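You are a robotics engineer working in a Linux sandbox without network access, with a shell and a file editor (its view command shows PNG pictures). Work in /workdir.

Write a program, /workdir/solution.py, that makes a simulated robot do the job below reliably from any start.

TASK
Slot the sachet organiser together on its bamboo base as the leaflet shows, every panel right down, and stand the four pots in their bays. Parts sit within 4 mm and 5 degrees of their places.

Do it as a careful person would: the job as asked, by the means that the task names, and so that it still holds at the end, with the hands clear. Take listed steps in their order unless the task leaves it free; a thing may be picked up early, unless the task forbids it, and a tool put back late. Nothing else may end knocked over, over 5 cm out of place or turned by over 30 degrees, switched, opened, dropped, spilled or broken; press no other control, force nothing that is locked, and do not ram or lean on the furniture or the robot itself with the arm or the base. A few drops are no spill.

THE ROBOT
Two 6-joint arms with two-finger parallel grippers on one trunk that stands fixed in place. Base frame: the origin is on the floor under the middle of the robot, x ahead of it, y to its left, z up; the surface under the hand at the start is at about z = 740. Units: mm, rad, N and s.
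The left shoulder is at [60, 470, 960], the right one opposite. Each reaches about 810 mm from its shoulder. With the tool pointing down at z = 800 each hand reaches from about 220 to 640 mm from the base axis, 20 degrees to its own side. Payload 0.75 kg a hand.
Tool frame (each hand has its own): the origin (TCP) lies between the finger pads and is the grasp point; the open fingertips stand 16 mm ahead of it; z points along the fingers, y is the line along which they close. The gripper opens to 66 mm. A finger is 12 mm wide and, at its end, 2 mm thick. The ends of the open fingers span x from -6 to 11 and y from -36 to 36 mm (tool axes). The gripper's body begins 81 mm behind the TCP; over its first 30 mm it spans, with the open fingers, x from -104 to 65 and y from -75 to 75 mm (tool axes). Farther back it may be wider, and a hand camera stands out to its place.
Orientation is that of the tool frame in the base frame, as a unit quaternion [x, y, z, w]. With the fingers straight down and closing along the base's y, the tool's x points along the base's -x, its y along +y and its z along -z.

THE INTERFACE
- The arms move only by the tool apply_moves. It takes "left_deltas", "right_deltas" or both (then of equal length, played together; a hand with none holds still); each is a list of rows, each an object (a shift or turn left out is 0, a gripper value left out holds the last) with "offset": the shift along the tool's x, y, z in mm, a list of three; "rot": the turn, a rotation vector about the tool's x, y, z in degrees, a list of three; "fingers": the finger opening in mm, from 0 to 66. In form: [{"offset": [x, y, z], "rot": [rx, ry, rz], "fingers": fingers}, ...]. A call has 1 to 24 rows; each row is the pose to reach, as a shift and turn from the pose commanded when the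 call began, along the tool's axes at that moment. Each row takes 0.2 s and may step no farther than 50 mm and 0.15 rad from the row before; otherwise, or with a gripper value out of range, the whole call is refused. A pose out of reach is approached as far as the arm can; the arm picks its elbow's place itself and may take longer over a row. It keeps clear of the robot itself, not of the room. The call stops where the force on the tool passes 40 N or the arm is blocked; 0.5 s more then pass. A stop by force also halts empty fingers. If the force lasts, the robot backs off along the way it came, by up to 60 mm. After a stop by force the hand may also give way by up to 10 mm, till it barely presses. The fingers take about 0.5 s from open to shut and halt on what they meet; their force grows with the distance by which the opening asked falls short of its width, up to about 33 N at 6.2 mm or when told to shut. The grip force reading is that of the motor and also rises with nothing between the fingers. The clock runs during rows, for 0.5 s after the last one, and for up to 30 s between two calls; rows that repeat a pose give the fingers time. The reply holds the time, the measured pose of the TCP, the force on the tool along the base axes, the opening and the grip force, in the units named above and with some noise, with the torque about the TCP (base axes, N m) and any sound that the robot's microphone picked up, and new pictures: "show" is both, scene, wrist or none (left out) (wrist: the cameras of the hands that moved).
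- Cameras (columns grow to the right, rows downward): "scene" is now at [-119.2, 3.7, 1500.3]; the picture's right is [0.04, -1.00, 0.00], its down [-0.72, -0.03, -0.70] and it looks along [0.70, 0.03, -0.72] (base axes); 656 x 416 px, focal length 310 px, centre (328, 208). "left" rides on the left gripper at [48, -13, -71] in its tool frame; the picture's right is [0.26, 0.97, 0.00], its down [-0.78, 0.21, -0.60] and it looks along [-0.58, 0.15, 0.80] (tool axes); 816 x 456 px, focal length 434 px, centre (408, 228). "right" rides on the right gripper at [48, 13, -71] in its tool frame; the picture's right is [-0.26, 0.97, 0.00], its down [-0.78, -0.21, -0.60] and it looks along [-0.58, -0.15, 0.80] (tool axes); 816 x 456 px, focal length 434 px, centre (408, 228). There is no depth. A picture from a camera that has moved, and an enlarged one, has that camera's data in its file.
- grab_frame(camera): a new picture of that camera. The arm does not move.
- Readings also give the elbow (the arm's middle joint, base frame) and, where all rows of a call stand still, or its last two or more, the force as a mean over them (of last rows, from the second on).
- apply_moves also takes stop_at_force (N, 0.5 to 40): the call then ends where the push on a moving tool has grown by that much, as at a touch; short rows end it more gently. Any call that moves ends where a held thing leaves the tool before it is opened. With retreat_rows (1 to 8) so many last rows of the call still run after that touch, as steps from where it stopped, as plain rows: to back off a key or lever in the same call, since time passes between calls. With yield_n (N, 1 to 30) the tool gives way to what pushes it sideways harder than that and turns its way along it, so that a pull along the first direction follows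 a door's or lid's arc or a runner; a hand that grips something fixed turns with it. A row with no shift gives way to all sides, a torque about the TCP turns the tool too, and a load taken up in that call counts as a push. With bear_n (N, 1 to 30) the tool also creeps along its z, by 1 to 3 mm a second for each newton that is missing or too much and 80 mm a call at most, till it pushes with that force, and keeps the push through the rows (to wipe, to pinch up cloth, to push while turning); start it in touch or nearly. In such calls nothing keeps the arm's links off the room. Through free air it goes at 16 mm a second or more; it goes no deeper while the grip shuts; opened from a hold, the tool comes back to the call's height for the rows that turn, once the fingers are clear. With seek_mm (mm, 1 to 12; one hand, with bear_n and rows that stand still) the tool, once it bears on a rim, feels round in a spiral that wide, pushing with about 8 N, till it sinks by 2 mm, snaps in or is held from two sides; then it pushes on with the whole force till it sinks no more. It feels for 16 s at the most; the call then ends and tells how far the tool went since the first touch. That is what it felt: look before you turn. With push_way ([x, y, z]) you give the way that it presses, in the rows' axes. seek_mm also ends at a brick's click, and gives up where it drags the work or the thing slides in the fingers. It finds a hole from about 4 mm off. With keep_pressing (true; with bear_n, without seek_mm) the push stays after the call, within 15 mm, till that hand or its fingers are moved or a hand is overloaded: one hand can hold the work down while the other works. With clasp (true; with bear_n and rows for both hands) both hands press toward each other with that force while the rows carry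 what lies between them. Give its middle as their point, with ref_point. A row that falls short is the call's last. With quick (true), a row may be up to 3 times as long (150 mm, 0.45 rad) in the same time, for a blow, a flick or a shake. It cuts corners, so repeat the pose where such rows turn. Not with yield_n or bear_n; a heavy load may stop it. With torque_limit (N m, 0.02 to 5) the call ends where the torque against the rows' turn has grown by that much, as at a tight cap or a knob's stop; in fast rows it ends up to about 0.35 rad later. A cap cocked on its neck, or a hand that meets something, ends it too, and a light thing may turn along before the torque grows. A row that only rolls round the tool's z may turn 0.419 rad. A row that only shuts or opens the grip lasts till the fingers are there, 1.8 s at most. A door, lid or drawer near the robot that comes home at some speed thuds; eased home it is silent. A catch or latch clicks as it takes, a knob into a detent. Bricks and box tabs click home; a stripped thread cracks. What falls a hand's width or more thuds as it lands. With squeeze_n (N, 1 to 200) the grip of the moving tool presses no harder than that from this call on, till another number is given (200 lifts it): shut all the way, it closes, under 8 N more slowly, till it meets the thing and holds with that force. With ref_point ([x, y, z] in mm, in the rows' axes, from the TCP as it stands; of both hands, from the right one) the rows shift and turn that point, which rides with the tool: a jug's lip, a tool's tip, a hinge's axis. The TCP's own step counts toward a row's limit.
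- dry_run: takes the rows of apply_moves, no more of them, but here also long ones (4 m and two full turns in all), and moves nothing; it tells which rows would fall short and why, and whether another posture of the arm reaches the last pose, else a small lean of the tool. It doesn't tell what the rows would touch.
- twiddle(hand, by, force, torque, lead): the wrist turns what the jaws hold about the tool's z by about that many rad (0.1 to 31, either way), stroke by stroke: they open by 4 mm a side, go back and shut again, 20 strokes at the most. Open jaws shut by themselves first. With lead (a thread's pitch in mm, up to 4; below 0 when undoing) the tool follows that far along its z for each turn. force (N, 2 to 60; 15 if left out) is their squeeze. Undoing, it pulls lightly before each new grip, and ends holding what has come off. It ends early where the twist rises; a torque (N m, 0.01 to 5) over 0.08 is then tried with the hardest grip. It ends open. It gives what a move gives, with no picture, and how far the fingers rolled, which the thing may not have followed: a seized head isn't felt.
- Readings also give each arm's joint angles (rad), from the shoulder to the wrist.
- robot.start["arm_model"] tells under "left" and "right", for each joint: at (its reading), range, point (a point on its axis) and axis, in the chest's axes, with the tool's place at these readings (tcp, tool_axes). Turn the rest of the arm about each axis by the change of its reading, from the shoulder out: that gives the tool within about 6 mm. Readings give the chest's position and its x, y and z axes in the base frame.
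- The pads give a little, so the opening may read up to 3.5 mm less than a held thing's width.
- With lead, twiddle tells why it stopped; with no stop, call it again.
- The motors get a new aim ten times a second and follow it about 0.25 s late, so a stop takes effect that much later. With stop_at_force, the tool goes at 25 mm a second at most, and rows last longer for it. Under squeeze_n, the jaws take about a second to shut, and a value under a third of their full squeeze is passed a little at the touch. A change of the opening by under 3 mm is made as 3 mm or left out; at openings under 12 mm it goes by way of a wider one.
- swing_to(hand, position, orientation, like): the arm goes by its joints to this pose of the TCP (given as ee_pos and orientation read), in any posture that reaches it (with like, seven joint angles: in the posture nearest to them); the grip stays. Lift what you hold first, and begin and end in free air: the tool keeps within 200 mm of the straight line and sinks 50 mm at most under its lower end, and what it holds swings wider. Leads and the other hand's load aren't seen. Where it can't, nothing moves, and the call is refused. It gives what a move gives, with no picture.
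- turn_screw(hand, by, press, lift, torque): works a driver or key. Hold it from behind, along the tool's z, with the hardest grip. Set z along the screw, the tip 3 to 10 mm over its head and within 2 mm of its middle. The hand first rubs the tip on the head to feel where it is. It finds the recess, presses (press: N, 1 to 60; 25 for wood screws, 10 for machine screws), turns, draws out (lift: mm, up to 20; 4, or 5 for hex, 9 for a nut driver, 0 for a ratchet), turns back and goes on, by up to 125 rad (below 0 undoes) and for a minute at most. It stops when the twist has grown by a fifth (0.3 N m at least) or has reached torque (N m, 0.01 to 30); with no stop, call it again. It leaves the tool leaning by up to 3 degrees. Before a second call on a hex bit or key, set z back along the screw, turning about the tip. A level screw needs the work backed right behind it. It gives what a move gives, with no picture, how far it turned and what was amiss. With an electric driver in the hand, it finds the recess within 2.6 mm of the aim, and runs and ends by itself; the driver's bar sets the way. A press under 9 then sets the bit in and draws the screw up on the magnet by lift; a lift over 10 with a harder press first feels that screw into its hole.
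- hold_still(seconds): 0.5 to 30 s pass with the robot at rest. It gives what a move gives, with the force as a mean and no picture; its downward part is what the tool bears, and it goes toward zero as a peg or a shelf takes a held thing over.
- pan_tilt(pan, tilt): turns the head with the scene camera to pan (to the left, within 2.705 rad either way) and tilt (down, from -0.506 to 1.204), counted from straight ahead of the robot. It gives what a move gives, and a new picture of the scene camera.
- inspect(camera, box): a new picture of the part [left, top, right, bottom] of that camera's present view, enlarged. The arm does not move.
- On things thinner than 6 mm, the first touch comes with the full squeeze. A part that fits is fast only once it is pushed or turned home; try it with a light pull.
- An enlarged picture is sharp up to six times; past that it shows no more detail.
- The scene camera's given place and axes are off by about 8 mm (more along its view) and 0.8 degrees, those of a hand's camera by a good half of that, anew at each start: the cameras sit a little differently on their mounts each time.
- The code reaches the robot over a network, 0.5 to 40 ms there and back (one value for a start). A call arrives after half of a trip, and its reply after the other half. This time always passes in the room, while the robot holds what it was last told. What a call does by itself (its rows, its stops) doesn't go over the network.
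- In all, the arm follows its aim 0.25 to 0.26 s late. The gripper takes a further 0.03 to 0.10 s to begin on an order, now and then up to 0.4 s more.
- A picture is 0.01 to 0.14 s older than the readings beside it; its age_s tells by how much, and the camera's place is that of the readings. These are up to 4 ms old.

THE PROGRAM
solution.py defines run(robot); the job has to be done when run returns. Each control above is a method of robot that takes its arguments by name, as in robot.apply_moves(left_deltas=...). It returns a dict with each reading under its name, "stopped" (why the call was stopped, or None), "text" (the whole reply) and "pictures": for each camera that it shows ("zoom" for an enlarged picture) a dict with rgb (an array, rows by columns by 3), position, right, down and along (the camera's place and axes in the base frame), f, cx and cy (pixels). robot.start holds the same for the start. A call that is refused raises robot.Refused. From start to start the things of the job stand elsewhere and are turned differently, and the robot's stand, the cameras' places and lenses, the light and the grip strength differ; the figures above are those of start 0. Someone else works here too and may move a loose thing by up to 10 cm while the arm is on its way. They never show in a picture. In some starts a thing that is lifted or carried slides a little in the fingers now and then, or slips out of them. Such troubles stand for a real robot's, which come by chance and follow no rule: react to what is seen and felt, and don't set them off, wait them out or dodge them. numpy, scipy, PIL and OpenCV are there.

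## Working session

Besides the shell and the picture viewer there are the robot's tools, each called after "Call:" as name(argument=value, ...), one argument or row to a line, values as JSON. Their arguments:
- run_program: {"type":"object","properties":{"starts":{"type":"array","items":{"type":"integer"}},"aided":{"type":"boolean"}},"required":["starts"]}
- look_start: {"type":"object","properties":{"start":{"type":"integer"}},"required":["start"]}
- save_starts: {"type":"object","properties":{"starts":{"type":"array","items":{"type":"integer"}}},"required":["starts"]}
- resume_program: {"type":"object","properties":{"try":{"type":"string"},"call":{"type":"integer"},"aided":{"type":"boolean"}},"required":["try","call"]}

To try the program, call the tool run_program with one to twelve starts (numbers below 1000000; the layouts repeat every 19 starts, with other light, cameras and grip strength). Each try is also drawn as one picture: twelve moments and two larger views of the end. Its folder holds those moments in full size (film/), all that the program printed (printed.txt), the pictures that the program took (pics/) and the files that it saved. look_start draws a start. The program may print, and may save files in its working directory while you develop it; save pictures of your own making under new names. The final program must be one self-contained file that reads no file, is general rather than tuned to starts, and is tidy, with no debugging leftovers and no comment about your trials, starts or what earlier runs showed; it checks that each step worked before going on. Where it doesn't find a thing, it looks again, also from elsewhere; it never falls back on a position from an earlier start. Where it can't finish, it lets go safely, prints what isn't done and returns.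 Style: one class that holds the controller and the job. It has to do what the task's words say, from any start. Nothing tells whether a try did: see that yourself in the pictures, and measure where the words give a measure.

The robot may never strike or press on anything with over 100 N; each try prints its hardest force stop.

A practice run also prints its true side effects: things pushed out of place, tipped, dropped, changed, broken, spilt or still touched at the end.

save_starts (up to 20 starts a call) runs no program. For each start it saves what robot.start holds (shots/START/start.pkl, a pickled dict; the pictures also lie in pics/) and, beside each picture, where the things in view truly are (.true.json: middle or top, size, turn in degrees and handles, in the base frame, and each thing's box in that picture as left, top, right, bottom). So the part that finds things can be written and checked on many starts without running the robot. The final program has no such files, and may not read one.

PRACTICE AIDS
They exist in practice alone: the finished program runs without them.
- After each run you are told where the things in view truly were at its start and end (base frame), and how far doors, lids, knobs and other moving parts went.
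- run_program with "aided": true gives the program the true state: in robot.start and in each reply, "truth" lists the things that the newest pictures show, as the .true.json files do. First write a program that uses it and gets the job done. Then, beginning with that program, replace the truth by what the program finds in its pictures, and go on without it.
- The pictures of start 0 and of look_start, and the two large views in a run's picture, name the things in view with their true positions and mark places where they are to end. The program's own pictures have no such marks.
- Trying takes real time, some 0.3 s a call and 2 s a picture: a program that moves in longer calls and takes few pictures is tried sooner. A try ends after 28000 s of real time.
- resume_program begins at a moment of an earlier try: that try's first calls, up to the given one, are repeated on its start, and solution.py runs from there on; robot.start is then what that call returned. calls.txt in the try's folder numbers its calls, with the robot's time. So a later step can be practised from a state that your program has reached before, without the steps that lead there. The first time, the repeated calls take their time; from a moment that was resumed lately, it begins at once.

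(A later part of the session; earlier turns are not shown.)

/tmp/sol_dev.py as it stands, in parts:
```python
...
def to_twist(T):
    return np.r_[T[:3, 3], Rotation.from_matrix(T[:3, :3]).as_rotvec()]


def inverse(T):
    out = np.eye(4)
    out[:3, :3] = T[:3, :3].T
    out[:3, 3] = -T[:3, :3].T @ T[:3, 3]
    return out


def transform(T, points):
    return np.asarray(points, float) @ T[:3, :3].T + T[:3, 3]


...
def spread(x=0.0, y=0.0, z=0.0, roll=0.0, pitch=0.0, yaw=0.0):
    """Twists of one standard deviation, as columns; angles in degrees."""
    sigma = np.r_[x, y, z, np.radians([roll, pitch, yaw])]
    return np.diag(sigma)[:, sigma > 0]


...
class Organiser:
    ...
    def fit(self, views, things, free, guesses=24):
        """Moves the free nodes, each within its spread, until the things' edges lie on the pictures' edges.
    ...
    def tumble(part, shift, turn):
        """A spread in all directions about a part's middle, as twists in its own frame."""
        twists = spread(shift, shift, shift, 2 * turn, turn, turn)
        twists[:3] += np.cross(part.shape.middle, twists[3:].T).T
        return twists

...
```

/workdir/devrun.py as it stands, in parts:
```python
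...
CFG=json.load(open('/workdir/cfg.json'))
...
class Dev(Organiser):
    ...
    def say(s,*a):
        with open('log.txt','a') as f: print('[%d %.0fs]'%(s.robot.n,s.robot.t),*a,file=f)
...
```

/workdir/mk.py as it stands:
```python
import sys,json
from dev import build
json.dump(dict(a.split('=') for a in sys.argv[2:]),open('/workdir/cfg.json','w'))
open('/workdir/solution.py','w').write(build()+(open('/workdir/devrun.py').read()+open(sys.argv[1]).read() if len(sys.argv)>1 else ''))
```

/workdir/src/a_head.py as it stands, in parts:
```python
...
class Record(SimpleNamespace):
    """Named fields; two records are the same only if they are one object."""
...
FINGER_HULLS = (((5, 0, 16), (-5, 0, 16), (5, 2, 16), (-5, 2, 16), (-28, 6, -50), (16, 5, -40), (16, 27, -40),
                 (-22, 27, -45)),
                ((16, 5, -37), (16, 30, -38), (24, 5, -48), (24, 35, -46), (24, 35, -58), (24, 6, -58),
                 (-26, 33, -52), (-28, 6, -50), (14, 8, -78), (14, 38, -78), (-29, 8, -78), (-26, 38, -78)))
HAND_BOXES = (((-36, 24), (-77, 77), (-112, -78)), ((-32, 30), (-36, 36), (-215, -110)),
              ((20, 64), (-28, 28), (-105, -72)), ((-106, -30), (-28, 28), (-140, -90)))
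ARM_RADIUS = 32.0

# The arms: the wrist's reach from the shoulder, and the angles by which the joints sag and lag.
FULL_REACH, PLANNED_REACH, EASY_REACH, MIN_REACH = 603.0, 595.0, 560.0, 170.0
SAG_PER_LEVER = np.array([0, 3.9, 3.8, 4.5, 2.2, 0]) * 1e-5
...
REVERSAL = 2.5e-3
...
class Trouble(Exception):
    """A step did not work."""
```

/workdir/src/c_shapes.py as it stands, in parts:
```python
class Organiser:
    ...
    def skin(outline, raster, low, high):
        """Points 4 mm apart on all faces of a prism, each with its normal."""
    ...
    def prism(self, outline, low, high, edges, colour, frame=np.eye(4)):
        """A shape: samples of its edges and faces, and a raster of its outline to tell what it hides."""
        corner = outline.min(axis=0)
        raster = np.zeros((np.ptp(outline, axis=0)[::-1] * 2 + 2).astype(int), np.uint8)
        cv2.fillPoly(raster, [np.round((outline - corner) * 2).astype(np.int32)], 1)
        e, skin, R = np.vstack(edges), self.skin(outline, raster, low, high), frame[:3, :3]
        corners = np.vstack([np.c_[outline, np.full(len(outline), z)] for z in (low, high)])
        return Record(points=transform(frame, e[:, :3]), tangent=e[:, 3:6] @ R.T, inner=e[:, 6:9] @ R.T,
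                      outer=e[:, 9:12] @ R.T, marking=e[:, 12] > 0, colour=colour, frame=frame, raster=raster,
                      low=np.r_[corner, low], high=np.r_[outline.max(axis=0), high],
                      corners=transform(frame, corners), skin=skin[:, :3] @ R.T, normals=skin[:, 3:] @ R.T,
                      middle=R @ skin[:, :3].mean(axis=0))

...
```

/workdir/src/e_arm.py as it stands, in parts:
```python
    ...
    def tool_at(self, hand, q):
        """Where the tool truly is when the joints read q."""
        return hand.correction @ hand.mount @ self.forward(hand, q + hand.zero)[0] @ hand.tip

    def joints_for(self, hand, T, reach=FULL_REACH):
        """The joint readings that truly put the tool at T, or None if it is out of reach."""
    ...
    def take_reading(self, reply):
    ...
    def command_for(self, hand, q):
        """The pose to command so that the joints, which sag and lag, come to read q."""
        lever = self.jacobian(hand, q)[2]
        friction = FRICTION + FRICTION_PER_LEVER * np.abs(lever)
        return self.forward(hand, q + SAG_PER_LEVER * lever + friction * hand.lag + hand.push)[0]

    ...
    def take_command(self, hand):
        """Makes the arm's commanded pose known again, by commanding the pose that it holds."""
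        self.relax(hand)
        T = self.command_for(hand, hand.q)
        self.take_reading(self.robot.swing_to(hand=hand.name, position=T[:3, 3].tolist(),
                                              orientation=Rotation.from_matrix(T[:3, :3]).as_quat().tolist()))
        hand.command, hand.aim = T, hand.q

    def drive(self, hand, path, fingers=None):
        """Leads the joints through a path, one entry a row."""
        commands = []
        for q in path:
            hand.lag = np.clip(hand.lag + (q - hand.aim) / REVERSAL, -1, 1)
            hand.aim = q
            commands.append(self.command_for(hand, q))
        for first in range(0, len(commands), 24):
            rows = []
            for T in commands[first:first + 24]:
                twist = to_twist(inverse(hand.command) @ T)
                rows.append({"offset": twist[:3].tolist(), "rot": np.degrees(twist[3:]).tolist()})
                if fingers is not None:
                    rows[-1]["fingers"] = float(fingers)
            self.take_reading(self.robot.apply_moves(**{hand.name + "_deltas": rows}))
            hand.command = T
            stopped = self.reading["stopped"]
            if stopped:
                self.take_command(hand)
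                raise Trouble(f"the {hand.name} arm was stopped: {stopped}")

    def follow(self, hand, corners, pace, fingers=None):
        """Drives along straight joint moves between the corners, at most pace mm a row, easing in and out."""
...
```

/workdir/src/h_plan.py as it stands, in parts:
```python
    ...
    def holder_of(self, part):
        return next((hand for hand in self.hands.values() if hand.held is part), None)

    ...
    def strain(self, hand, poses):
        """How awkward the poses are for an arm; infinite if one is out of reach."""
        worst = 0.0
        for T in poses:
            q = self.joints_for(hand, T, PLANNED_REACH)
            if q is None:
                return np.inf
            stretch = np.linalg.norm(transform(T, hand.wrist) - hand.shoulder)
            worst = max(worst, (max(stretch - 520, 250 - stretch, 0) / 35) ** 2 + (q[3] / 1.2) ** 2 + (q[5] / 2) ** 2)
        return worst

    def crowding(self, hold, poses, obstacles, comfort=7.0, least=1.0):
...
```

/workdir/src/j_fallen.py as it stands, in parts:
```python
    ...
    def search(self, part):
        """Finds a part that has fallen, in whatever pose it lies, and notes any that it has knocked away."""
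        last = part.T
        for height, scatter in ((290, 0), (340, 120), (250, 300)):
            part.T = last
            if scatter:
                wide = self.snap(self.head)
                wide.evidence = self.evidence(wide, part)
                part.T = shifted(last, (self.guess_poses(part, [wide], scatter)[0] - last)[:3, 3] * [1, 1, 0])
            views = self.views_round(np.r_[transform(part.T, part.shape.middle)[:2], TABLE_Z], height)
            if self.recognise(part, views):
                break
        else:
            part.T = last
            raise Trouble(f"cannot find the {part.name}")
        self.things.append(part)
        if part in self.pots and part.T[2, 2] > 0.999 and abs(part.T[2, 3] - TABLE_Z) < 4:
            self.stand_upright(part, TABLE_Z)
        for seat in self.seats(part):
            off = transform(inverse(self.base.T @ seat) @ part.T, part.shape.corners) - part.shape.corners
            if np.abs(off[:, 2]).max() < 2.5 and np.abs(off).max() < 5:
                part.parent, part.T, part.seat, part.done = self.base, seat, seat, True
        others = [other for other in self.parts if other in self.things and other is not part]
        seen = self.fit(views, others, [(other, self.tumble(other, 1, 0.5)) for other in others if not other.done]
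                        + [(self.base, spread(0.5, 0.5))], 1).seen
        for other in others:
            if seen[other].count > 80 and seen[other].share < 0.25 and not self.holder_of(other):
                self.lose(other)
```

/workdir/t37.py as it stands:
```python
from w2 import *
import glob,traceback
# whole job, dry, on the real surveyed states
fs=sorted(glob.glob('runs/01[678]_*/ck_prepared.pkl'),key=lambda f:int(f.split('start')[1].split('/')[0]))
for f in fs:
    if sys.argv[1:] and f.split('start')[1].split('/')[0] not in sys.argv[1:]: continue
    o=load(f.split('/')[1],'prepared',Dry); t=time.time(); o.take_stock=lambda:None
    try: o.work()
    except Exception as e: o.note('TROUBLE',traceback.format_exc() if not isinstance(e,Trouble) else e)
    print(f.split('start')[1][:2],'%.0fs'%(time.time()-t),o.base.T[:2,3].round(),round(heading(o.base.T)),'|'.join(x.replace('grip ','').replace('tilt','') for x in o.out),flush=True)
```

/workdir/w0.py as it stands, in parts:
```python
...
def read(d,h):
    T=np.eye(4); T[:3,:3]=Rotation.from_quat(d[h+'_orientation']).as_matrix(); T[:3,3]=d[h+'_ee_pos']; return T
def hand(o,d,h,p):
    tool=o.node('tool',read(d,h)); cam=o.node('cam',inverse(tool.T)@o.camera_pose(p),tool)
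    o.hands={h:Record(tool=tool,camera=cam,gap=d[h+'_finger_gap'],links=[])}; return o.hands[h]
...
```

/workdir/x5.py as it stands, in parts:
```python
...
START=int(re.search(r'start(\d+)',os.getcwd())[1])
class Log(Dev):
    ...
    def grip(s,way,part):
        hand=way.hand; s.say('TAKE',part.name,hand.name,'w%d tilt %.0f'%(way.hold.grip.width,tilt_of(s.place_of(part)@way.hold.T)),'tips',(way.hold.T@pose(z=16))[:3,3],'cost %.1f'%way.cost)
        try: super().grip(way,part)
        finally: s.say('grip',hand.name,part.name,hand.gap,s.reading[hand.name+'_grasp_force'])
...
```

```bash
cd /workdir; cat > ed.py <<'EOF'
def sub(f,a,b):
    f='/workdir/src/'+f if '/' not in f else f
    s=open(f).read(); assert s.count(a)==1,(f,a,s.count(a)); open(f,'w').write(s.replace(a,b))
EOF
python3 - <<'EOF'
from ed import sub
sub('c_shapes.py','middle=R @ skin[:, :3].mean(axis=0))','middle=R @ np.vstack([skin[:, :3], corners]).mean(axis=0))')
sub('a_head.py','ARM_RADIUS = 32.0\n','ARM_RADIUS = 32.0\nHAND_CORNERS = np.vstack([*FINGER_HULLS, *(list(product(*box)) for box in HAND_BOXES)])\nTRUNK = Record(front=160.0, top=920.0)\n')
sub('h_plan.py','''            q = self.joints_for(hand, T, PLANNED_REACH)
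            if q is None:
                return np.inf
            stretch = np.linalg.norm(transform(T, hand.wrist) - hand.shoulder)
            worst = max(worst, (max(stretch - 520, 250 - stretch, 0) / 35) ** 2 + (q[3] / 1.2) ** 2 + (q[5] / 2) ** 2)
''','''            q = self.joints_for(hand, T, PLANNED_REACH)
            if q is None or (transform(T, HAND_CORNERS)[:, ::2] < (TRUNK.front, TRUNK.top)).all(axis=1).any():
                return np.inf
            stretch = np.linalg.norm(transform(T, hand.wrist) - hand.shoulder)
            worst = max(worst, (max(stretch - 520, 250 - stretch, 0) / 35) ** 2
                        + (q[3] / 1.2) ** 2 + (max(0.6 - q[4], 0) / 0.2) ** 2 + (q[5] / 2) ** 2)
''')
sub('e_arm.py','''            self.take_reading(self.robot.apply_moves(**{hand.name + "_deltas": rows}))
            hand.command = T
            stopped = self.reading["stopped"]
            if stopped:
''','''            try:
                self.take_reading(self.robot.apply_moves(**{hand.name + "_deltas": rows}))
                stopped = self.reading["stopped"] or ("out of reach" in self.reading["text"] and "out of reach")
            except self.robot.Refused as refusal:
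                stopped = refusal
            hand.command = T
            if stopped:
''')
sub('j_fallen.py','''        others = [other for other in self.parts if other in self.things and other is not part]
        seen = self.fit(views, others, [(other, self.tumble(other, 1, 0.5)) for other in others if not other.done]
                        + [(self.base, spread(0.5, 0.5))], 1).seen
        for other in others:
            if seen[other].count > 80 and seen[other].share < 0.25 and not self.holder_of(other):
''','''        others = [other for other in self.parts if other in self.things and other is not part]
        seen = self.fit(views, others, [(self.base, spread(0.5, 0.5))], 1).seen
        for other in others:
            if seen[other].count > 80 and seen[other].share < 0.2 and not self.holder_of(other):
''')
EOF
cat > x7.py <<'EOF'
# the job with parts let fall at random moments
exec(open('/workdir/x5.py').read())
class Test(Log):
    rows=None
    def drive(s,hand,path,fingers=None):
        if s.rows is not None and hand.held is s.target:
            if s.rows<len(path):
                k=s.rows; s.rows=None; part=hand.held
                s.say('DROP',part.name,'row',k,'of',len(path),'at',s.tool_at(hand,path[k])[:3,3])
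                s.droprows(hand,list(path[:k+3]),k,hand.hold.grip.opening)
                raise Trouble('injected drop')
            s.rows-=len(path)
        super().drive(hand,path,fingers)
    def droprows(s,hand,path,k,opening):
        if k>20: Log.drive(s,hand,path[:k-10]); path=path[k-10:]; k=10
        rows=[]
        for j,q in enumerate(path):
            hand.lag=np.clip(hand.lag+(q-hand.aim)/REVERSAL,-1,1); hand.aim=q; T=s.command_for(hand,q); t=to_twist(inverse(hand.command)@T)
            rows.append({'offset':t[:3].tolist(),'rot':np.degrees(t[3:]).tolist()})
            if j>=k: rows[-1]['fingers']=float(opening)
        s.take_reading(s.robot.apply_moves(**{hand.name+'_deltas':rows})); s.take_command(hand)
    def sight(s,part):
        if s.rows is not None and part is s.target:
            s.rows=0; h=s.holder_of(part); s.drive(h,[h.aim]*3)
        return super().sight(part)
    def put_in(s,part):
        if not hasattr(s,'drops'):
            g=np.random.default_rng(START); kinds=CFG.get('kinds','dwp')
            s.drops={p:int(g.integers(7,int(CFG.get('last',28)))) for p in [{'d':s.dividers,'w':s.walls,'p':s.pots}[k][g.integers(0,{'d':5,'w':3,'p':4}[k])] for k in kinds]}
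        if part in s.drops: s.target,s.rows=part,s.drops.pop(part)
        super().put_in(part)
EOF
python3 mk.py x7.py; timeout 200 python3 t37.py 0 8 11
```

```text
0/ 19s [338.  97.] -91 l w55 0 c1.0|r w55 0 c1.0|r w55 10 c1.6|l w55 0 c1.1|l w57 0 c1.8|l w4 15 c0.3|l w4 15 c0.4|l w4 15 c0.4|l w4 15 c0.4|l w4 20 c2.4|r w4 35 c4.4|r w4 20 c3.3|r w4 20 c4.4|r w55 30 c6.7|r w55 20 c4.3|l w55 0 c1.1|l w55 0 c1.1
8/ 15s [428.  78.] -89 l w55 0 c1.0|r w55 10 c1.5|r w55 30 c2.7|l w55 10 c1.7|l w57 0 c2.3|l w4 20 c1.0|l w4 15 c0.7|l w4 20 c0.6|l w4 30 c2.4|l w4 25 c6.5|r w4 35 c8.8|r w4 20 c6.0|r w4 20 c5.1|r w55 50 c7.8|r w55 40 c7.4|l w55 10 c3.4|l w55 0 c1.9
11 19s [337.  12.] -95 l w55 0 c1.0|r w55 0 c1.0|l w57 0 c3.0|l w4 15 c0.4|l w4 15 c0.4|l w4 15 c0.6|l w4 15 c3.6|l w4 45 c9.9|r w4 20 c2.2|r w4 10 c1.6|r w4 20 c1.9|r w55 40 c8.6|r w55 20 c3.1|l w55 10 c2.9|r w55 0 c1.7
```

```bash
cd /workdir; sed -i 's/max(0.6 - q\[4\], 0) \/ 0.2/max(0.45 - q[4], 0) \/ 0.15/' src/h_plan.py; python3 mk.py x7.py
```

```text
(no output)
```

Call:
run_program(
  starts=[46,47,48,49,50,51,52,53,54,55],
  aided=true,
)

```text
start 46: the program ran to its end; ended at 992 s after 646 calls; force stops 0; side effects: none; picture: runs/021_start46/film.png
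truly, at the start (base frame, mm): organiser base middle [535.0, 119.0, 749.0], turned -85.0 degrees; organiser divider middle [587.0, 480.0, 800.0], turned -77.0 degrees; organiser divider middle [596.0, 443.0, 800.0], turned -77.0 degrees; organiser divider middle [605.0, 406.0, 800.0], turned -77.0 degrees; organiser divider middle [613.0, 369.0, 800.0], turned -77.0 degrees; organiser divider middle [622.0, 332.0, 800.0], turned -77.0 degrees; notched organiser wall middle [567.0, -106.0, 767.0], turned 7.0 degrees; low organiser wall middle [576.0, -186.0, 778.0], turned 7.0 degrees; tall organiser wall middle [571.0, -146.0, 790.0], turned 7.0 degrees; yellow sugar pot middle [652.0, -320.0, 799.0], turned -26.0 degrees; green tea pot middle [378.0, 150.0, 799.0], turned -50.0 degrees; blue coffee pot middle [409.0, -320.0, 799.0], turned -51.0 degrees; red straw pot middle [370.0, -9.0, 799.0], turned -19.0 degrees; divider holder middle [605.0, 406.0, 749.0], turned -77.0 degrees
truly, at the end (base frame, mm): organiser base middle [425.0, 89.0, 749.0], turned -88.0 degrees; organiser divider middle [429.0, -35.0, 800.0], turned -88.0 degrees; organiser divider middle [427.0, 27.0, 800.0], turned -88.0 degrees; organiser divider middle [425.0, 89.0, 800.0], turned -88.0 degrees; organiser divider middle [423.0, 151.0, 800.0], turned -88.0 degrees; organiser divider middle [421.0, 213.0, 800.0], turned -88.0 degrees; notched organiser wall middle [362.0, 87.0, 781.0], turned -88.0 degrees; low organiser wall middle [425.0, 89.0, 792.0], turned 92.0 degrees; tall organiser wall middle [487.0, 91.0, 804.0], turned 92.0 degrees; yellow sugar pot middle [453.0, 183.0, 817.0], turned 2.0 degrees; green tea pot middle [455.0, 121.0, 817.0], turned -88.0 degrees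; blue coffee pot middle [457.0, 60.0, 817.0], turned 3.0 degrees; red straw pot middle [459.0, -2.0, 817.0], turned 92.0 degrees
Mishap: injected drop.
Mishap: injected drop.
Mishap: injected drop.
The organiser is together and the pots stand in their bays.

start 47: the program ran to its end; ended at 992 s after 650 calls; force stops 0; side effects: none; picture: runs/021_start47/film.png
truly, at the start (base frame, mm): organiser base middle [551.0, 105.0, 749.0], turned -86.0 degrees; organiser divider middle [632.0, 475.0, 800.0], turned -109.0 degrees; organiser divider middle [619.0, 439.0, 800.0], turned -109.0 degrees; organiser divider middle [607.0, 403.0, 800.0], turned -109.0 degrees; organiser divider middle [595.0, 367.0, 800.0], turned -109.0 degrees; organiser divider middle [583.0, 331.0, 800.0], turned -109.0 degrees; notched organiser wall middle [491.0, -116.0, 767.0], turned 11.0 degrees; low organiser wall middle [506.0, -194.0, 778.0], turned 11.0 degrees; tall organiser wall middle [498.0, -155.0, 790.0], turned 11.0 degrees; yellow sugar pot middle [589.0, -305.0, 799.0], turned 105.0 degrees; green tea pot middle [358.0, 148.0, 799.0], turned 42.0 degrees; blue coffee pot middle [447.0, -334.0, 799.0], turned -25.0 degrees; red straw pot middle [394.0, -7.0, 799.0], turned -108.0 degrees; wall holder middle [498.0, -155.0, 748.0], turned -79.0 degrees
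truly, at the end (base frame, mm): organiser base middle [381.0, 86.0, 749.0], turned -91.0 degrees; organiser divider middle [377.0, -38.0, 800.0], turned -91.0 degrees; organiser divider middle [379.0, 23.0, 800.0], turned -91.0 degrees; organiser divider middle [380.0, 85.0, 800.0], turned -91.0 degrees; organiser divider middle [382.0, 147.0, 800.0], turned -91.0 degrees; organiser divider middle [383.0, 209.0, 800.0], turned -91.0 degrees; notched organiser wall middle [318.0, 87.0, 781.0], turned -91.0 degrees; low organiser wall middle [380.0, 85.0, 792.0], turned 89.0 degrees; tall organiser wall middle [442.0, 84.0, 804.0], turned 89.0 degrees; yellow sugar pot middle [412.0, 177.0, 817.0], turned 89.0 degrees; green tea pot middle [410.0, 114.0, 817.0], turned -1.0 degrees; blue coffee pot middle [410.0, 55.0, 817.0], turned -91.0 degrees; red straw pot middle [409.0, -7.0, 817.0], turned -91.0 degrees
Mishap: injected drop.
Mishap: injected drop.
Mishap: injected drop.
The organiser is together and the pots stand in their bays.

start 48: the program ran to its end; ended at 955 s after 610 calls; force stops 0; side effects: none; picture: runs/021_start48/film.png
truly, at the start (base frame, mm): organiser base middle [476.0, 49.0, 749.0], turned -91.0 degrees; organiser divider middle [553.0, 448.0, 800.0], turned -98.0 degrees; organiser divider middle [548.0, 410.0, 800.0], turned -98.0 degrees; organiser divider middle [543.0, 372.0, 800.0], turned -98.0 degrees; organiser divider middle [537.0, 335.0, 800.0], turned -98.0 degrees; organiser divider middle [532.0, 297.0, 800.0], turned -98.0 degrees; notched organiser wall middle [420.0, -173.0, 767.0], turned -7.0 degrees; low organiser wall middle [411.0, -252.0, 778.0], turned -7.0 degrees; tall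 organiser wall middle [415.0, -213.0, 790.0], turned -7.0 degrees; yellow sugar pot middle [523.0, -392.0, 799.0], turned 94.0 degrees; green tea pot middle [332.0, 156.0, 799.0], turned 102.0 degrees; blue coffee pot middle [371.0, -411.0, 799.0], turned 129.0 degrees; red straw pot middle [326.0, -59.0, 799.0], turned -35.0 degrees; wall holder middle [415.0, -213.0, 748.0], turned -97.0 degrees; divider holder middle [543.0, 372.0, 749.0], turned -98.0 degrees; leaflet middle [727.0, 14.0, 873.0], turned -102.0 degrees
truly, at the end (base frame, mm): organiser base middle [358.0, 71.0, 749.0], turned -102.0 degrees; organiser divider middle [331.0, -50.0, 800.0], turned -102.0 degrees; organiser divider middle [345.0, 11.0, 800.0], turned -102.0 degrees; organiser divider middle [358.0, 71.0, 800.0], turned -102.0 degrees; organiser divider middle [371.0, 132.0, 800.0], turned -102.0 degrees; organiser divider middle [384.0, 192.0, 800.0], turned -102.0 degrees; notched organiser wall middle [297.0, 85.0, 781.0], turned 78.0 degrees; low organiser wall middle [358.0, 71.0, 792.0], turned -102.0 degrees; tall organiser wall middle [418.0, 58.0, 804.0], turned 78.0 degrees; yellow sugar pot middle [408.0, 156.0, 817.0], turned 78.0 degrees; green tea pot middle [396.0, 96.0, 817.0], turned 168.0 degrees; blue coffee pot middle [381.0, 34.0, 817.0], turned 168.0 degrees; red straw pot middle [369.0, -25.0, 817.0], turned -102.0 degrees
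Mishap: injected drop.
Mishap: injected drop.
Mishap: injected drop.
The organiser is together and the pots stand in their bays.

start 49: the program ran to its end; ended at 889 s after 578 calls; force stops 0; side effects: none; picture: runs/021_start49/film.png
truly, at the start (base frame, mm): organiser base middle [489.0, 7.0, 749.0], turned -83.0 degrees; organiser divider middle [373.0, 364.0, 800.0], turned -88.0 degrees; organiser divider middle [375.0, 326.0, 800.0], turned -88.0 degrees; organiser divider middle [376.0, 288.0, 800.0], turned -88.0 degrees; organiser divider middle [377.0, 250.0, 800.0], turned -88.0 degrees; organiser divider middle [379.0, 212.0, 800.0], turned -88.0 degrees; notched organiser wall middle [411.0, -195.0, 767.0], turned -2.0 degrees; low organiser wall middle [409.0, -275.0, 778.0], turned -2.0 degrees; tall organiser wall middle [410.0, -235.0, 790.0], turned -2.0 degrees; yellow sugar pot middle [629.0, -401.0, 799.0], turned -81.0 degrees; green tea pot middle [320.0, 69.0, 799.0], turned 175.0 degrees; blue coffee pot middle [514.0, -430.0, 799.0], turned -171.0 degrees; red straw pot middle [303.0, -117.0, 799.0], turned 157.0 degrees; wall holder middle [410.0, -235.0, 748.0], turned -92.0 degrees; divider holder middle [376.0, 288.0, 749.0], turned -88.0 degrees
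truly, at the end (base frame, mm): organiser base middle [343.0, 21.0, 749.0], turned -93.0 degrees; organiser divider middle [336.0, -102.0, 800.0], turned -93.0 degrees; organiser divider middle [339.0, -40.0, 800.0], turned -93.0 degrees; organiser divider middle [343.0, 21.0, 800.0], turned -93.0 degrees; organiser divider middle [346.0, 84.0, 800.0], turned -93.0 degrees; organiser divider middle [349.0, 145.0, 800.0], turned -93.0 degrees; notched organiser wall middle [281.0, 25.0, 781.0], turned 87.0 degrees; low organiser wall middle [342.0, 21.0, 793.0], turned 87.0 degrees; tall organiser wall middle [404.0, 18.0, 804.0], turned 87.0 degrees; yellow sugar pot middle [378.0, 114.0, 817.0], turned 88.0 degrees; green tea pot middle [375.0, 49.0, 817.0], turned 177.0 degrees; blue coffee pot middle [373.0, -11.0, 817.0], turned -93.0 degrees; red straw pot middle [369.0, -73.0, 817.0], turned -92.0 degrees
Mishap: injected drop.
Mishap: injected drop.
Mishap: the right hand cannot reach [ 638. -395.  851.].
Mishap: injected drop.
The organiser is together and the pots stand in their bays.

start 50: the program ran to its end; ended at 1185 s after 665 calls; force stops 0; side effects: none; picture: runs/021_start50/film.png
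truly, at the start (base frame, mm): organiser base middle [528.0, 46.0, 749.0], turned -78.0 degrees; organiser divider middle [541.0, 407.0, 800.0], turned -108.0 degrees; organiser divider middle [529.0, 371.0, 800.0], turned -108.0 degrees; organiser divider middle [517.0, 335.0, 800.0], turned -108.0 degrees; organiser divider middle [505.0, 299.0, 800.0], turned -108.0 degrees; organiser divider middle [493.0, 263.0, 800.0], turned -108.0 degrees; notched organiser wall middle [485.0, -155.0, 767.0], turned 0.0 degrees; low organiser wall middle [485.0, -235.0, 778.0], turned 0.0 degrees; tall organiser wall middle [485.0, -195.0, 790.0], turned 0.0 degrees; yellow sugar pot middle [498.0, -317.0, 799.0], turned 19.0 degrees; green tea pot middle [349.0, 191.0, 799.0], turned -43.0 degrees; blue coffee pot middle [360.0, -318.0, 799.0], turned 158.0 degrees; red straw pot middle [341.0, -1.0, 799.0], turned -110.0 degrees; wall holder middle [485.0, -195.0, 748.0], turned -90.0 degrees; divider holder middle [517.0, 335.0, 749.0], turned -108.0 degrees
truly, at the end (base frame, mm): organiser base middle [406.0, 68.0, 749.0], turned -104.0 degrees; organiser divider middle [541.0, 407.0, 800.0], turned -108.0 degrees; organiser divider middle [459.0, 124.0, 814.0], turned -106.0 degrees; organiser divider middle [406.0, 67.0, 800.0], turned -104.0 degrees; organiser divider middle [421.0, 128.0, 800.0], turned -104.0 degrees; organiser divider middle [436.0, 188.0, 800.0], turned -104.0 degrees; notched organiser wall middle [485.0, -155.0, 767.0], turned 0.0 degrees; low organiser wall middle [485.0, -235.0, 778.0], turned 0.0 degrees; tall organiser wall middle [485.0, -195.0, 790.0], turned 0.0 degrees; yellow sugar pot middle [369.0, 488.0, 799.0], turned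 92.0 degrees; green tea pot middle [339.0, 357.0, 799.0], turned -23.0 degrees; blue coffee pot middle [360.0, -318.0, 799.0], turned 158.0 degrees; red straw pot middle [432.0, -444.0, 799.0], turned -177.0 degrees
Mishap: injected drop.
Mishap: the left hand did not get hold of the divider.
Mishap: the left hand did not get hold of the divider.
Mishap: the left hand did not get hold of the divider.
Mishap: the left hand did not get hold of the divider.
Mishap: the left hand did not get hold of the divider.
Mishap: the left hand did not get hold of the divider.
Mishap: the left hand did not get hold of the divider.
Mishap: the left hand did not get hold of the divider.
Mishap: the left hand did not get hold of the divider.
Mishap: the left hand did not get hold of the divider.
Mishap: the left hand did not get hold of the divider.
Mishap: the left hand did not get hold of the divider.
Mishap: the left hand did not get hold of the divider.
Not in place: divider, divider, tall wall, low wall, notched wall, yellow pot, green pot, blue pot, red pot.

start 51: the program ran to its end; ended at 1082 s after 710 calls; force stops 0; side effects: none; picture: runs/021_start51/film.png
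truly, at the start (base frame, mm): organiser base middle [550.0, 170.0, 749.0], turned -84.0 degrees; organiser divider middle [548.0, 523.0, 800.0], turned -84.0 degrees; organiser divider middle [552.0, 485.0, 800.0], turned -84.0 degrees; organiser divider middle [556.0, 447.0, 800.0], turned -84.0 degrees; organiser divider middle [559.0, 409.0, 800.0], turned -84.0 degrees; organiser divider middle [563.0, 371.0, 800.0], turned -84.0 degrees; notched organiser wall middle [503.0, -78.0, 767.0], turned -6.0 degrees; low organiser wall middle [495.0, -158.0, 778.0], turned -6.0 degrees; tall organiser wall middle [499.0, -118.0, 790.0], turned -6.0 degrees; yellow sugar pot middle [615.0, -284.0, 799.0], turned -27.0 degrees; green tea pot middle [360.0, 293.0, 799.0], turned 16.0 degrees; blue coffee pot middle [425.0, -260.0, 799.0], turned 121.0 degrees; red straw pot middle [397.0, 125.0, 799.0], turned -123.0 degrees; divider holder middle [556.0, 447.0, 749.0], turned -84.0 degrees; wall holder middle [499.0, -118.0, 748.0], turned -96.0 degrees
truly, at the end (base frame, mm): organiser base middle [389.0, 122.0, 749.0], turned -95.0 degrees; organiser divider middle [376.0, -1.0, 800.0], turned -96.0 degrees; organiser divider middle [382.0, 61.0, 800.0], turned -96.0 degrees; organiser divider middle [388.0, 122.0, 800.0], turned -96.0 degrees; organiser divider middle [394.0, 184.0, 800.0], turned -96.0 degrees; organiser divider middle [400.0, 246.0, 800.0], turned -96.0 degrees; notched organiser wall middle [326.0, 129.0, 781.0], turned 84.0 degrees; low organiser wall middle [388.0, 122.0, 792.0], turned 84.0 degrees; tall organiser wall middle [450.0, 117.0, 804.0], turned 85.0 degrees; yellow sugar pot middle [428.0, 213.0, 817.0], turned -96.0 degrees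; green tea pot middle [421.0, 150.0, 817.0], turned -5.0 degrees; blue coffee pot middle [417.0, 89.0, 817.0], turned -95.0 degrees; red straw pot middle [411.0, 26.0, 817.0], turned 175.0 degrees
Mishap: the left arm was stopped: stopped in row 8 (left hand): the held thing left the tool; the commanded pose is now the measured one.
Mishap: injected drop.
Mishap: injected drop.
Mishap: injected drop.
The organiser is together and the pots stand in their bays.

start 52: the program ran to its end; ended at 1018 s after 659 calls; force stops 0; side effects: sc divider was dropped, not set down; sc wall middle was dropped, not set down; sc pot was dropped, not set down; picture: runs/021_start52/film.png
truly, at the start (base frame, mm): organiser base middle [455.0, 150.0, 749.0], turned -90.0 degrees; organiser divider middle [440.0, 539.0, 800.0], turned -107.0 degrees; organiser divider middle [429.0, 502.0, 800.0], turned -107.0 degrees; organiser divider middle [418.0, 466.0, 800.0], turned -107.0 degrees; organiser divider middle [408.0, 429.0, 800.0], turned -107.0 degrees; organiser divider middle [397.0, 393.0, 800.0], turned -107.0 degrees; notched organiser wall middle [434.0, -70.0, 767.0], turned 3.0 degrees; low organiser wall middle [438.0, -150.0, 778.0], turned 3.0 degrees; tall organiser wall middle [436.0, -110.0, 790.0], turned 3.0 degrees; yellow sugar pot middle [560.0, -228.0, 799.0], turned 7.0 degrees; green tea pot middle [321.0, 205.0, 799.0], turned -165.0 degrees; blue coffee pot middle [463.0, -267.0, 799.0], turned -179.0 degrees; red straw pot middle [299.0, 60.0, 799.0], turned 52.0 degrees; wall holder middle [436.0, -110.0, 748.0], turned -87.0 degrees; divider holder middle [418.0, 466.0, 749.0], turned -107.0 degrees; leaflet middle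 [767.0, 173.0, 873.0], turned -97.0 degrees
truly, at the end (base frame, mm): organiser base middle [327.0, 121.0, 749.0], turned -89.0 degrees; organiser divider middle [329.0, -3.0, 800.0], turned -89.0 degrees; organiser divider middle [328.0, 59.0, 800.0], turned -89.0 degrees; organiser divider middle [327.0, 121.0, 800.0], turned -89.0 degrees; organiser divider middle [326.0, 183.0, 800.0], turned -89.0 degrees; organiser divider middle [326.0, 245.0, 800.0], turned -89.0 degrees; notched organiser wall middle [265.0, 120.0, 781.0], turned 91.0 degrees; low organiser wall middle [327.0, 121.0, 792.0], turned 91.0 degrees; tall organiser wall middle [389.0, 122.0, 804.0], turned 91.0 degrees; yellow sugar pot middle [358.0, 214.0, 817.0], turned 91.0 degrees; green tea pot middle [358.0, 151.0, 817.0], turned -179.0 degrees; blue coffee pot middle [359.0, 92.0, 817.0], turned -179.0 degrees; red straw pot middle [360.0, 28.0, 817.0], turned 1.0 degrees; divider holder middle [418.0, 466.0, 749.0], turned -107.0 degrees
Mishap: injected drop.
Mishap: injected drop.
Mishap: the right hand finds no free way.
Mishap: injected drop.
The organiser is together and the pots stand in their bays.

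start 53: the program ran to its end; ended at 440 s after 290 calls; force stops 0; side effects: none; picture: runs/021_start53/film.png
truly, at the start (base frame, mm): organiser base middle [555.0, 50.0, 749.0], turned -90.0 degrees; organiser divider middle [612.0, 404.0, 800.0], turned -107.0 degrees; organiser divider middle [601.0, 367.0, 800.0], turned -107.0 degrees; organiser divider middle [590.0, 331.0, 800.0], turned -107.0 degrees; organiser divider middle [579.0, 295.0, 800.0], turned -107.0 degrees; organiser divider middle [567.0, 258.0, 800.0], turned -107.0 degrees; notched organiser wall middle [521.0, -157.0, 767.0], turned 3.0 degrees; low organiser wall middle [526.0, -236.0, 778.0], turned 3.0 degrees; tall organiser wall middle [524.0, -196.0, 790.0], turned 3.0 degrees; yellow sugar pot middle [642.0, -400.0, 799.0], turned 104.0 degrees; green tea pot middle [409.0, 136.0, 799.0], turned -88.0 degrees; blue coffee pot middle [497.0, -405.0, 799.0], turned 169.0 degrees; red straw pot middle [416.0, 45.0, 799.0], turned 121.0 degrees; wall holder middle [524.0, -196.0, 748.0], turned -87.0 degrees; divider holder middle [590.0, 331.0, 749.0], turned -107.0 degrees
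truly, at the end (base frame, mm): organiser base middle [555.0, 50.0, 749.0], turned -90.0 degrees; organiser divider middle [612.0, 404.0, 800.0], turned -107.0 degrees; organiser divider middle [601.0, 367.0, 800.0], turned -107.0 degrees; organiser divider middle [590.0, 331.0, 800.0], turned -107.0 degrees; organiser divider middle [579.0, 295.0, 800.0], turned -107.0 degrees; organiser divider middle [567.0, 258.0, 800.0], turned -107.0 degrees; notched organiser wall middle [521.0, -157.0, 767.0], turned 3.0 degrees; low organiser wall middle [526.0, -236.0, 778.0], turned 3.0 degrees; tall organiser wall middle [524.0, -196.0, 790.0], turned 3.0 degrees; green tea pot middle [393.0, 320.0, 799.0], turned -24.0 degrees; blue coffee pot middle [497.0, -405.0, 799.0], turned 169.0 degrees; red straw pot middle [388.0, -363.0, 799.0], turned 108.0 degrees
Mishap: the left arm was stopped: stopped in row 6 (left hand): the held thing left the tool; the commanded pose is now the measured one.
Mishap: the left arm was stopped: out of reach.
Mishap: the left arm was stopped: out of reach.
Mishap: the left arm was stopped: out of reach.
Mishap: the left arm was stopped: out of reach.
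Mishap: the left arm was stopped: out of reach.
Mishap: the left arm was stopped: out of reach.
Mishap: the left arm was stopped: out of reach.
Mishap: the left arm was stopped: out of reach.
Mishap: the left arm was stopped: out of reach.
Mishap: the left arm was stopped: out of reach.
Mishap: the left arm was stopped: out of reach.
Mishap: the left arm was stopped: out of reach.
Mishap: the left arm was stopped: out of reach.
Not in place: divider, divider, divider, divider, divider, tall wall, low wall, notched wall, yellow pot, green pot, blue pot, red pot.

start 54: the program ran to its end; ended at 1076 s after 661 calls; force stops 0; side effects: none; picture: runs/021_start54/film.png
truly, at the start (base frame, mm): organiser base middle [487.0, 125.0, 749.0], turned -99.0 degrees; organiser divider middle [459.0, 510.0, 800.0], turned -88.0 degrees; organiser divider middle [460.0, 472.0, 800.0], turned -88.0 degrees; organiser divider middle [462.0, 434.0, 800.0], turned -88.0 degrees; organiser divider middle [463.0, 396.0, 800.0], turned -88.0 degrees; organiser divider middle [464.0, 358.0, 800.0], turned -88.0 degrees; notched organiser wall middle [491.0, -96.0, 767.0], turned -4.0 degrees; low organiser wall middle [486.0, -176.0, 778.0], turned -4.0 degrees; tall organiser wall middle [489.0, -136.0, 790.0], turned -4.0 degrees; yellow sugar pot middle [460.0, -300.0, 799.0], turned 114.0 degrees; green tea pot middle [319.0, 274.0, 799.0], turned 127.0 degrees; blue coffee pot middle [327.0, -292.0, 799.0], turned -8.0 degrees; red straw pot middle [304.0, 121.0, 799.0], turned -49.0 degrees; wall holder middle [489.0, -136.0, 748.0], turned -94.0 degrees; divider holder middle [462.0, 434.0, 749.0], turned -88.0 degrees; leaflet middle [750.0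, 173.0, 873.0], turned -83.0 degrees
truly, at the end (base frame, mm): organiser base middle [328.0, 108.0, 749.0], turned -90.0 degrees; organiser divider middle [327.0, -17.0, 800.0], turned -90.0 degrees; organiser divider middle [327.0, 46.0, 800.0], turned -90.0 degrees; organiser divider middle [328.0, 108.0, 800.0], turned -90.0 degrees; organiser divider middle [328.0, 170.0, 800.0], turned -90.0 degrees; organiser divider middle [329.0, 232.0, 800.0], turned -90.0 degrees; notched organiser wall middle [266.0, 108.0, 781.0], turned 90.0 degrees; low organiser wall middle [328.0, 108.0, 792.0], turned 90.0 degrees; tall organiser wall middle [390.0, 107.0, 804.0], turned 90.0 degrees; yellow sugar pot middle [360.0, 199.0, 817.0], turned 180.0 degrees; green tea pot middle [360.0, 137.0, 817.0], turned 90.0 degrees; blue coffee pot middle [359.0, 76.0, 817.0], turned 90.0 degrees; red straw pot middle [359.0, 13.0, 817.0], turned 0.0 degrees; divider holder middle [462.0, 434.0, 749.0], turned -88.0 degrees
Mishap: injected drop.
Mishap: injected drop.
Mishap: injected drop.
The organiser is together and the pots stand in their bays.

start 55: the program ran to its end; ended at 1083 s after 694 calls; force stops 0; side effects: none; picture: runs/021_start55/film.png
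truly, at the start (base frame, mm): organiser base middle [530.0, 102.0, 749.0], turned -85.0 degrees; organiser divider middle [497.0, 476.0, 800.0], turned -107.0 degrees; organiser divider middle [486.0, 440.0, 800.0], turned -107.0 degrees; organiser divider middle [474.0, 404.0, 800.0], turned -107.0 degrees; organiser divider middle [463.0, 367.0, 800.0], turned -107.0 degrees; organiser divider middle [452.0, 331.0, 800.0], turned -107.0 degrees; notched organiser wall middle [485.0, -105.0, 767.0], turned 0.0 degrees; low organiser wall middle [485.0, -185.0, 778.0], turned 0.0 degrees; tall organiser wall middle [485.0, -145.0, 790.0], turned 0.0 degrees; yellow sugar pot middle [621.0, -279.0, 799.0], turned -42.0 degrees; green tea pot middle [351.0, 121.0, 799.0], turned -70.0 degrees; blue coffee pot middle [405.0, -362.0, 799.0], turned -116.0 degrees; red straw pot middle [383.0, -19.0, 799.0], turned 100.0 degrees; divider holder middle [474.0, 404.0, 749.0], turned -107.0 degrees; wall holder middle [485.0, -145.0, 748.0], turned -90.0 degrees
truly, at the end (base frame, mm): organiser base middle [378.0, 94.0, 749.0], turned -92.0 degrees; organiser divider middle [372.0, -30.0, 800.0], turned -92.0 degrees; organiser divider middle [375.0, 32.0, 800.0], turned -92.0 degrees; organiser divider middle [377.0, 94.0, 800.0], turned -92.0 degrees; organiser divider middle [380.0, 156.0, 800.0], turned -92.0 degrees; organiser divider middle [382.0, 218.0, 800.0], turned -92.0 degrees; notched organiser wall middle [316.0, 97.0, 781.0], turned 88.0 degrees; low organiser wall middle [377.0, 94.0, 792.0], turned 88.0 degrees; tall organiser wall middle [440.0, 91.0, 804.0], turned 88.0 degrees; yellow sugar pot middle [413.0, 184.0, 817.0], turned -93.0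 degrees; green tea pot middle [411.0, 122.0, 817.0], turned -92.0 degrees; blue coffee pot middle [408.0, 62.0, 817.0], turned 88.0 degrees; red straw pot middle [404.0, 0.0, 817.0], turned 178.0 degrees; divider holder middle [474.0, 404.0, 749.0], turned -107.0 degrees
Mishap: injected drop.
Mishap: the left hand did not get hold of the divider.
Mishap: injected drop.
Mishap: injected drop.
The organiser is together and the pots stand in their bays.
```

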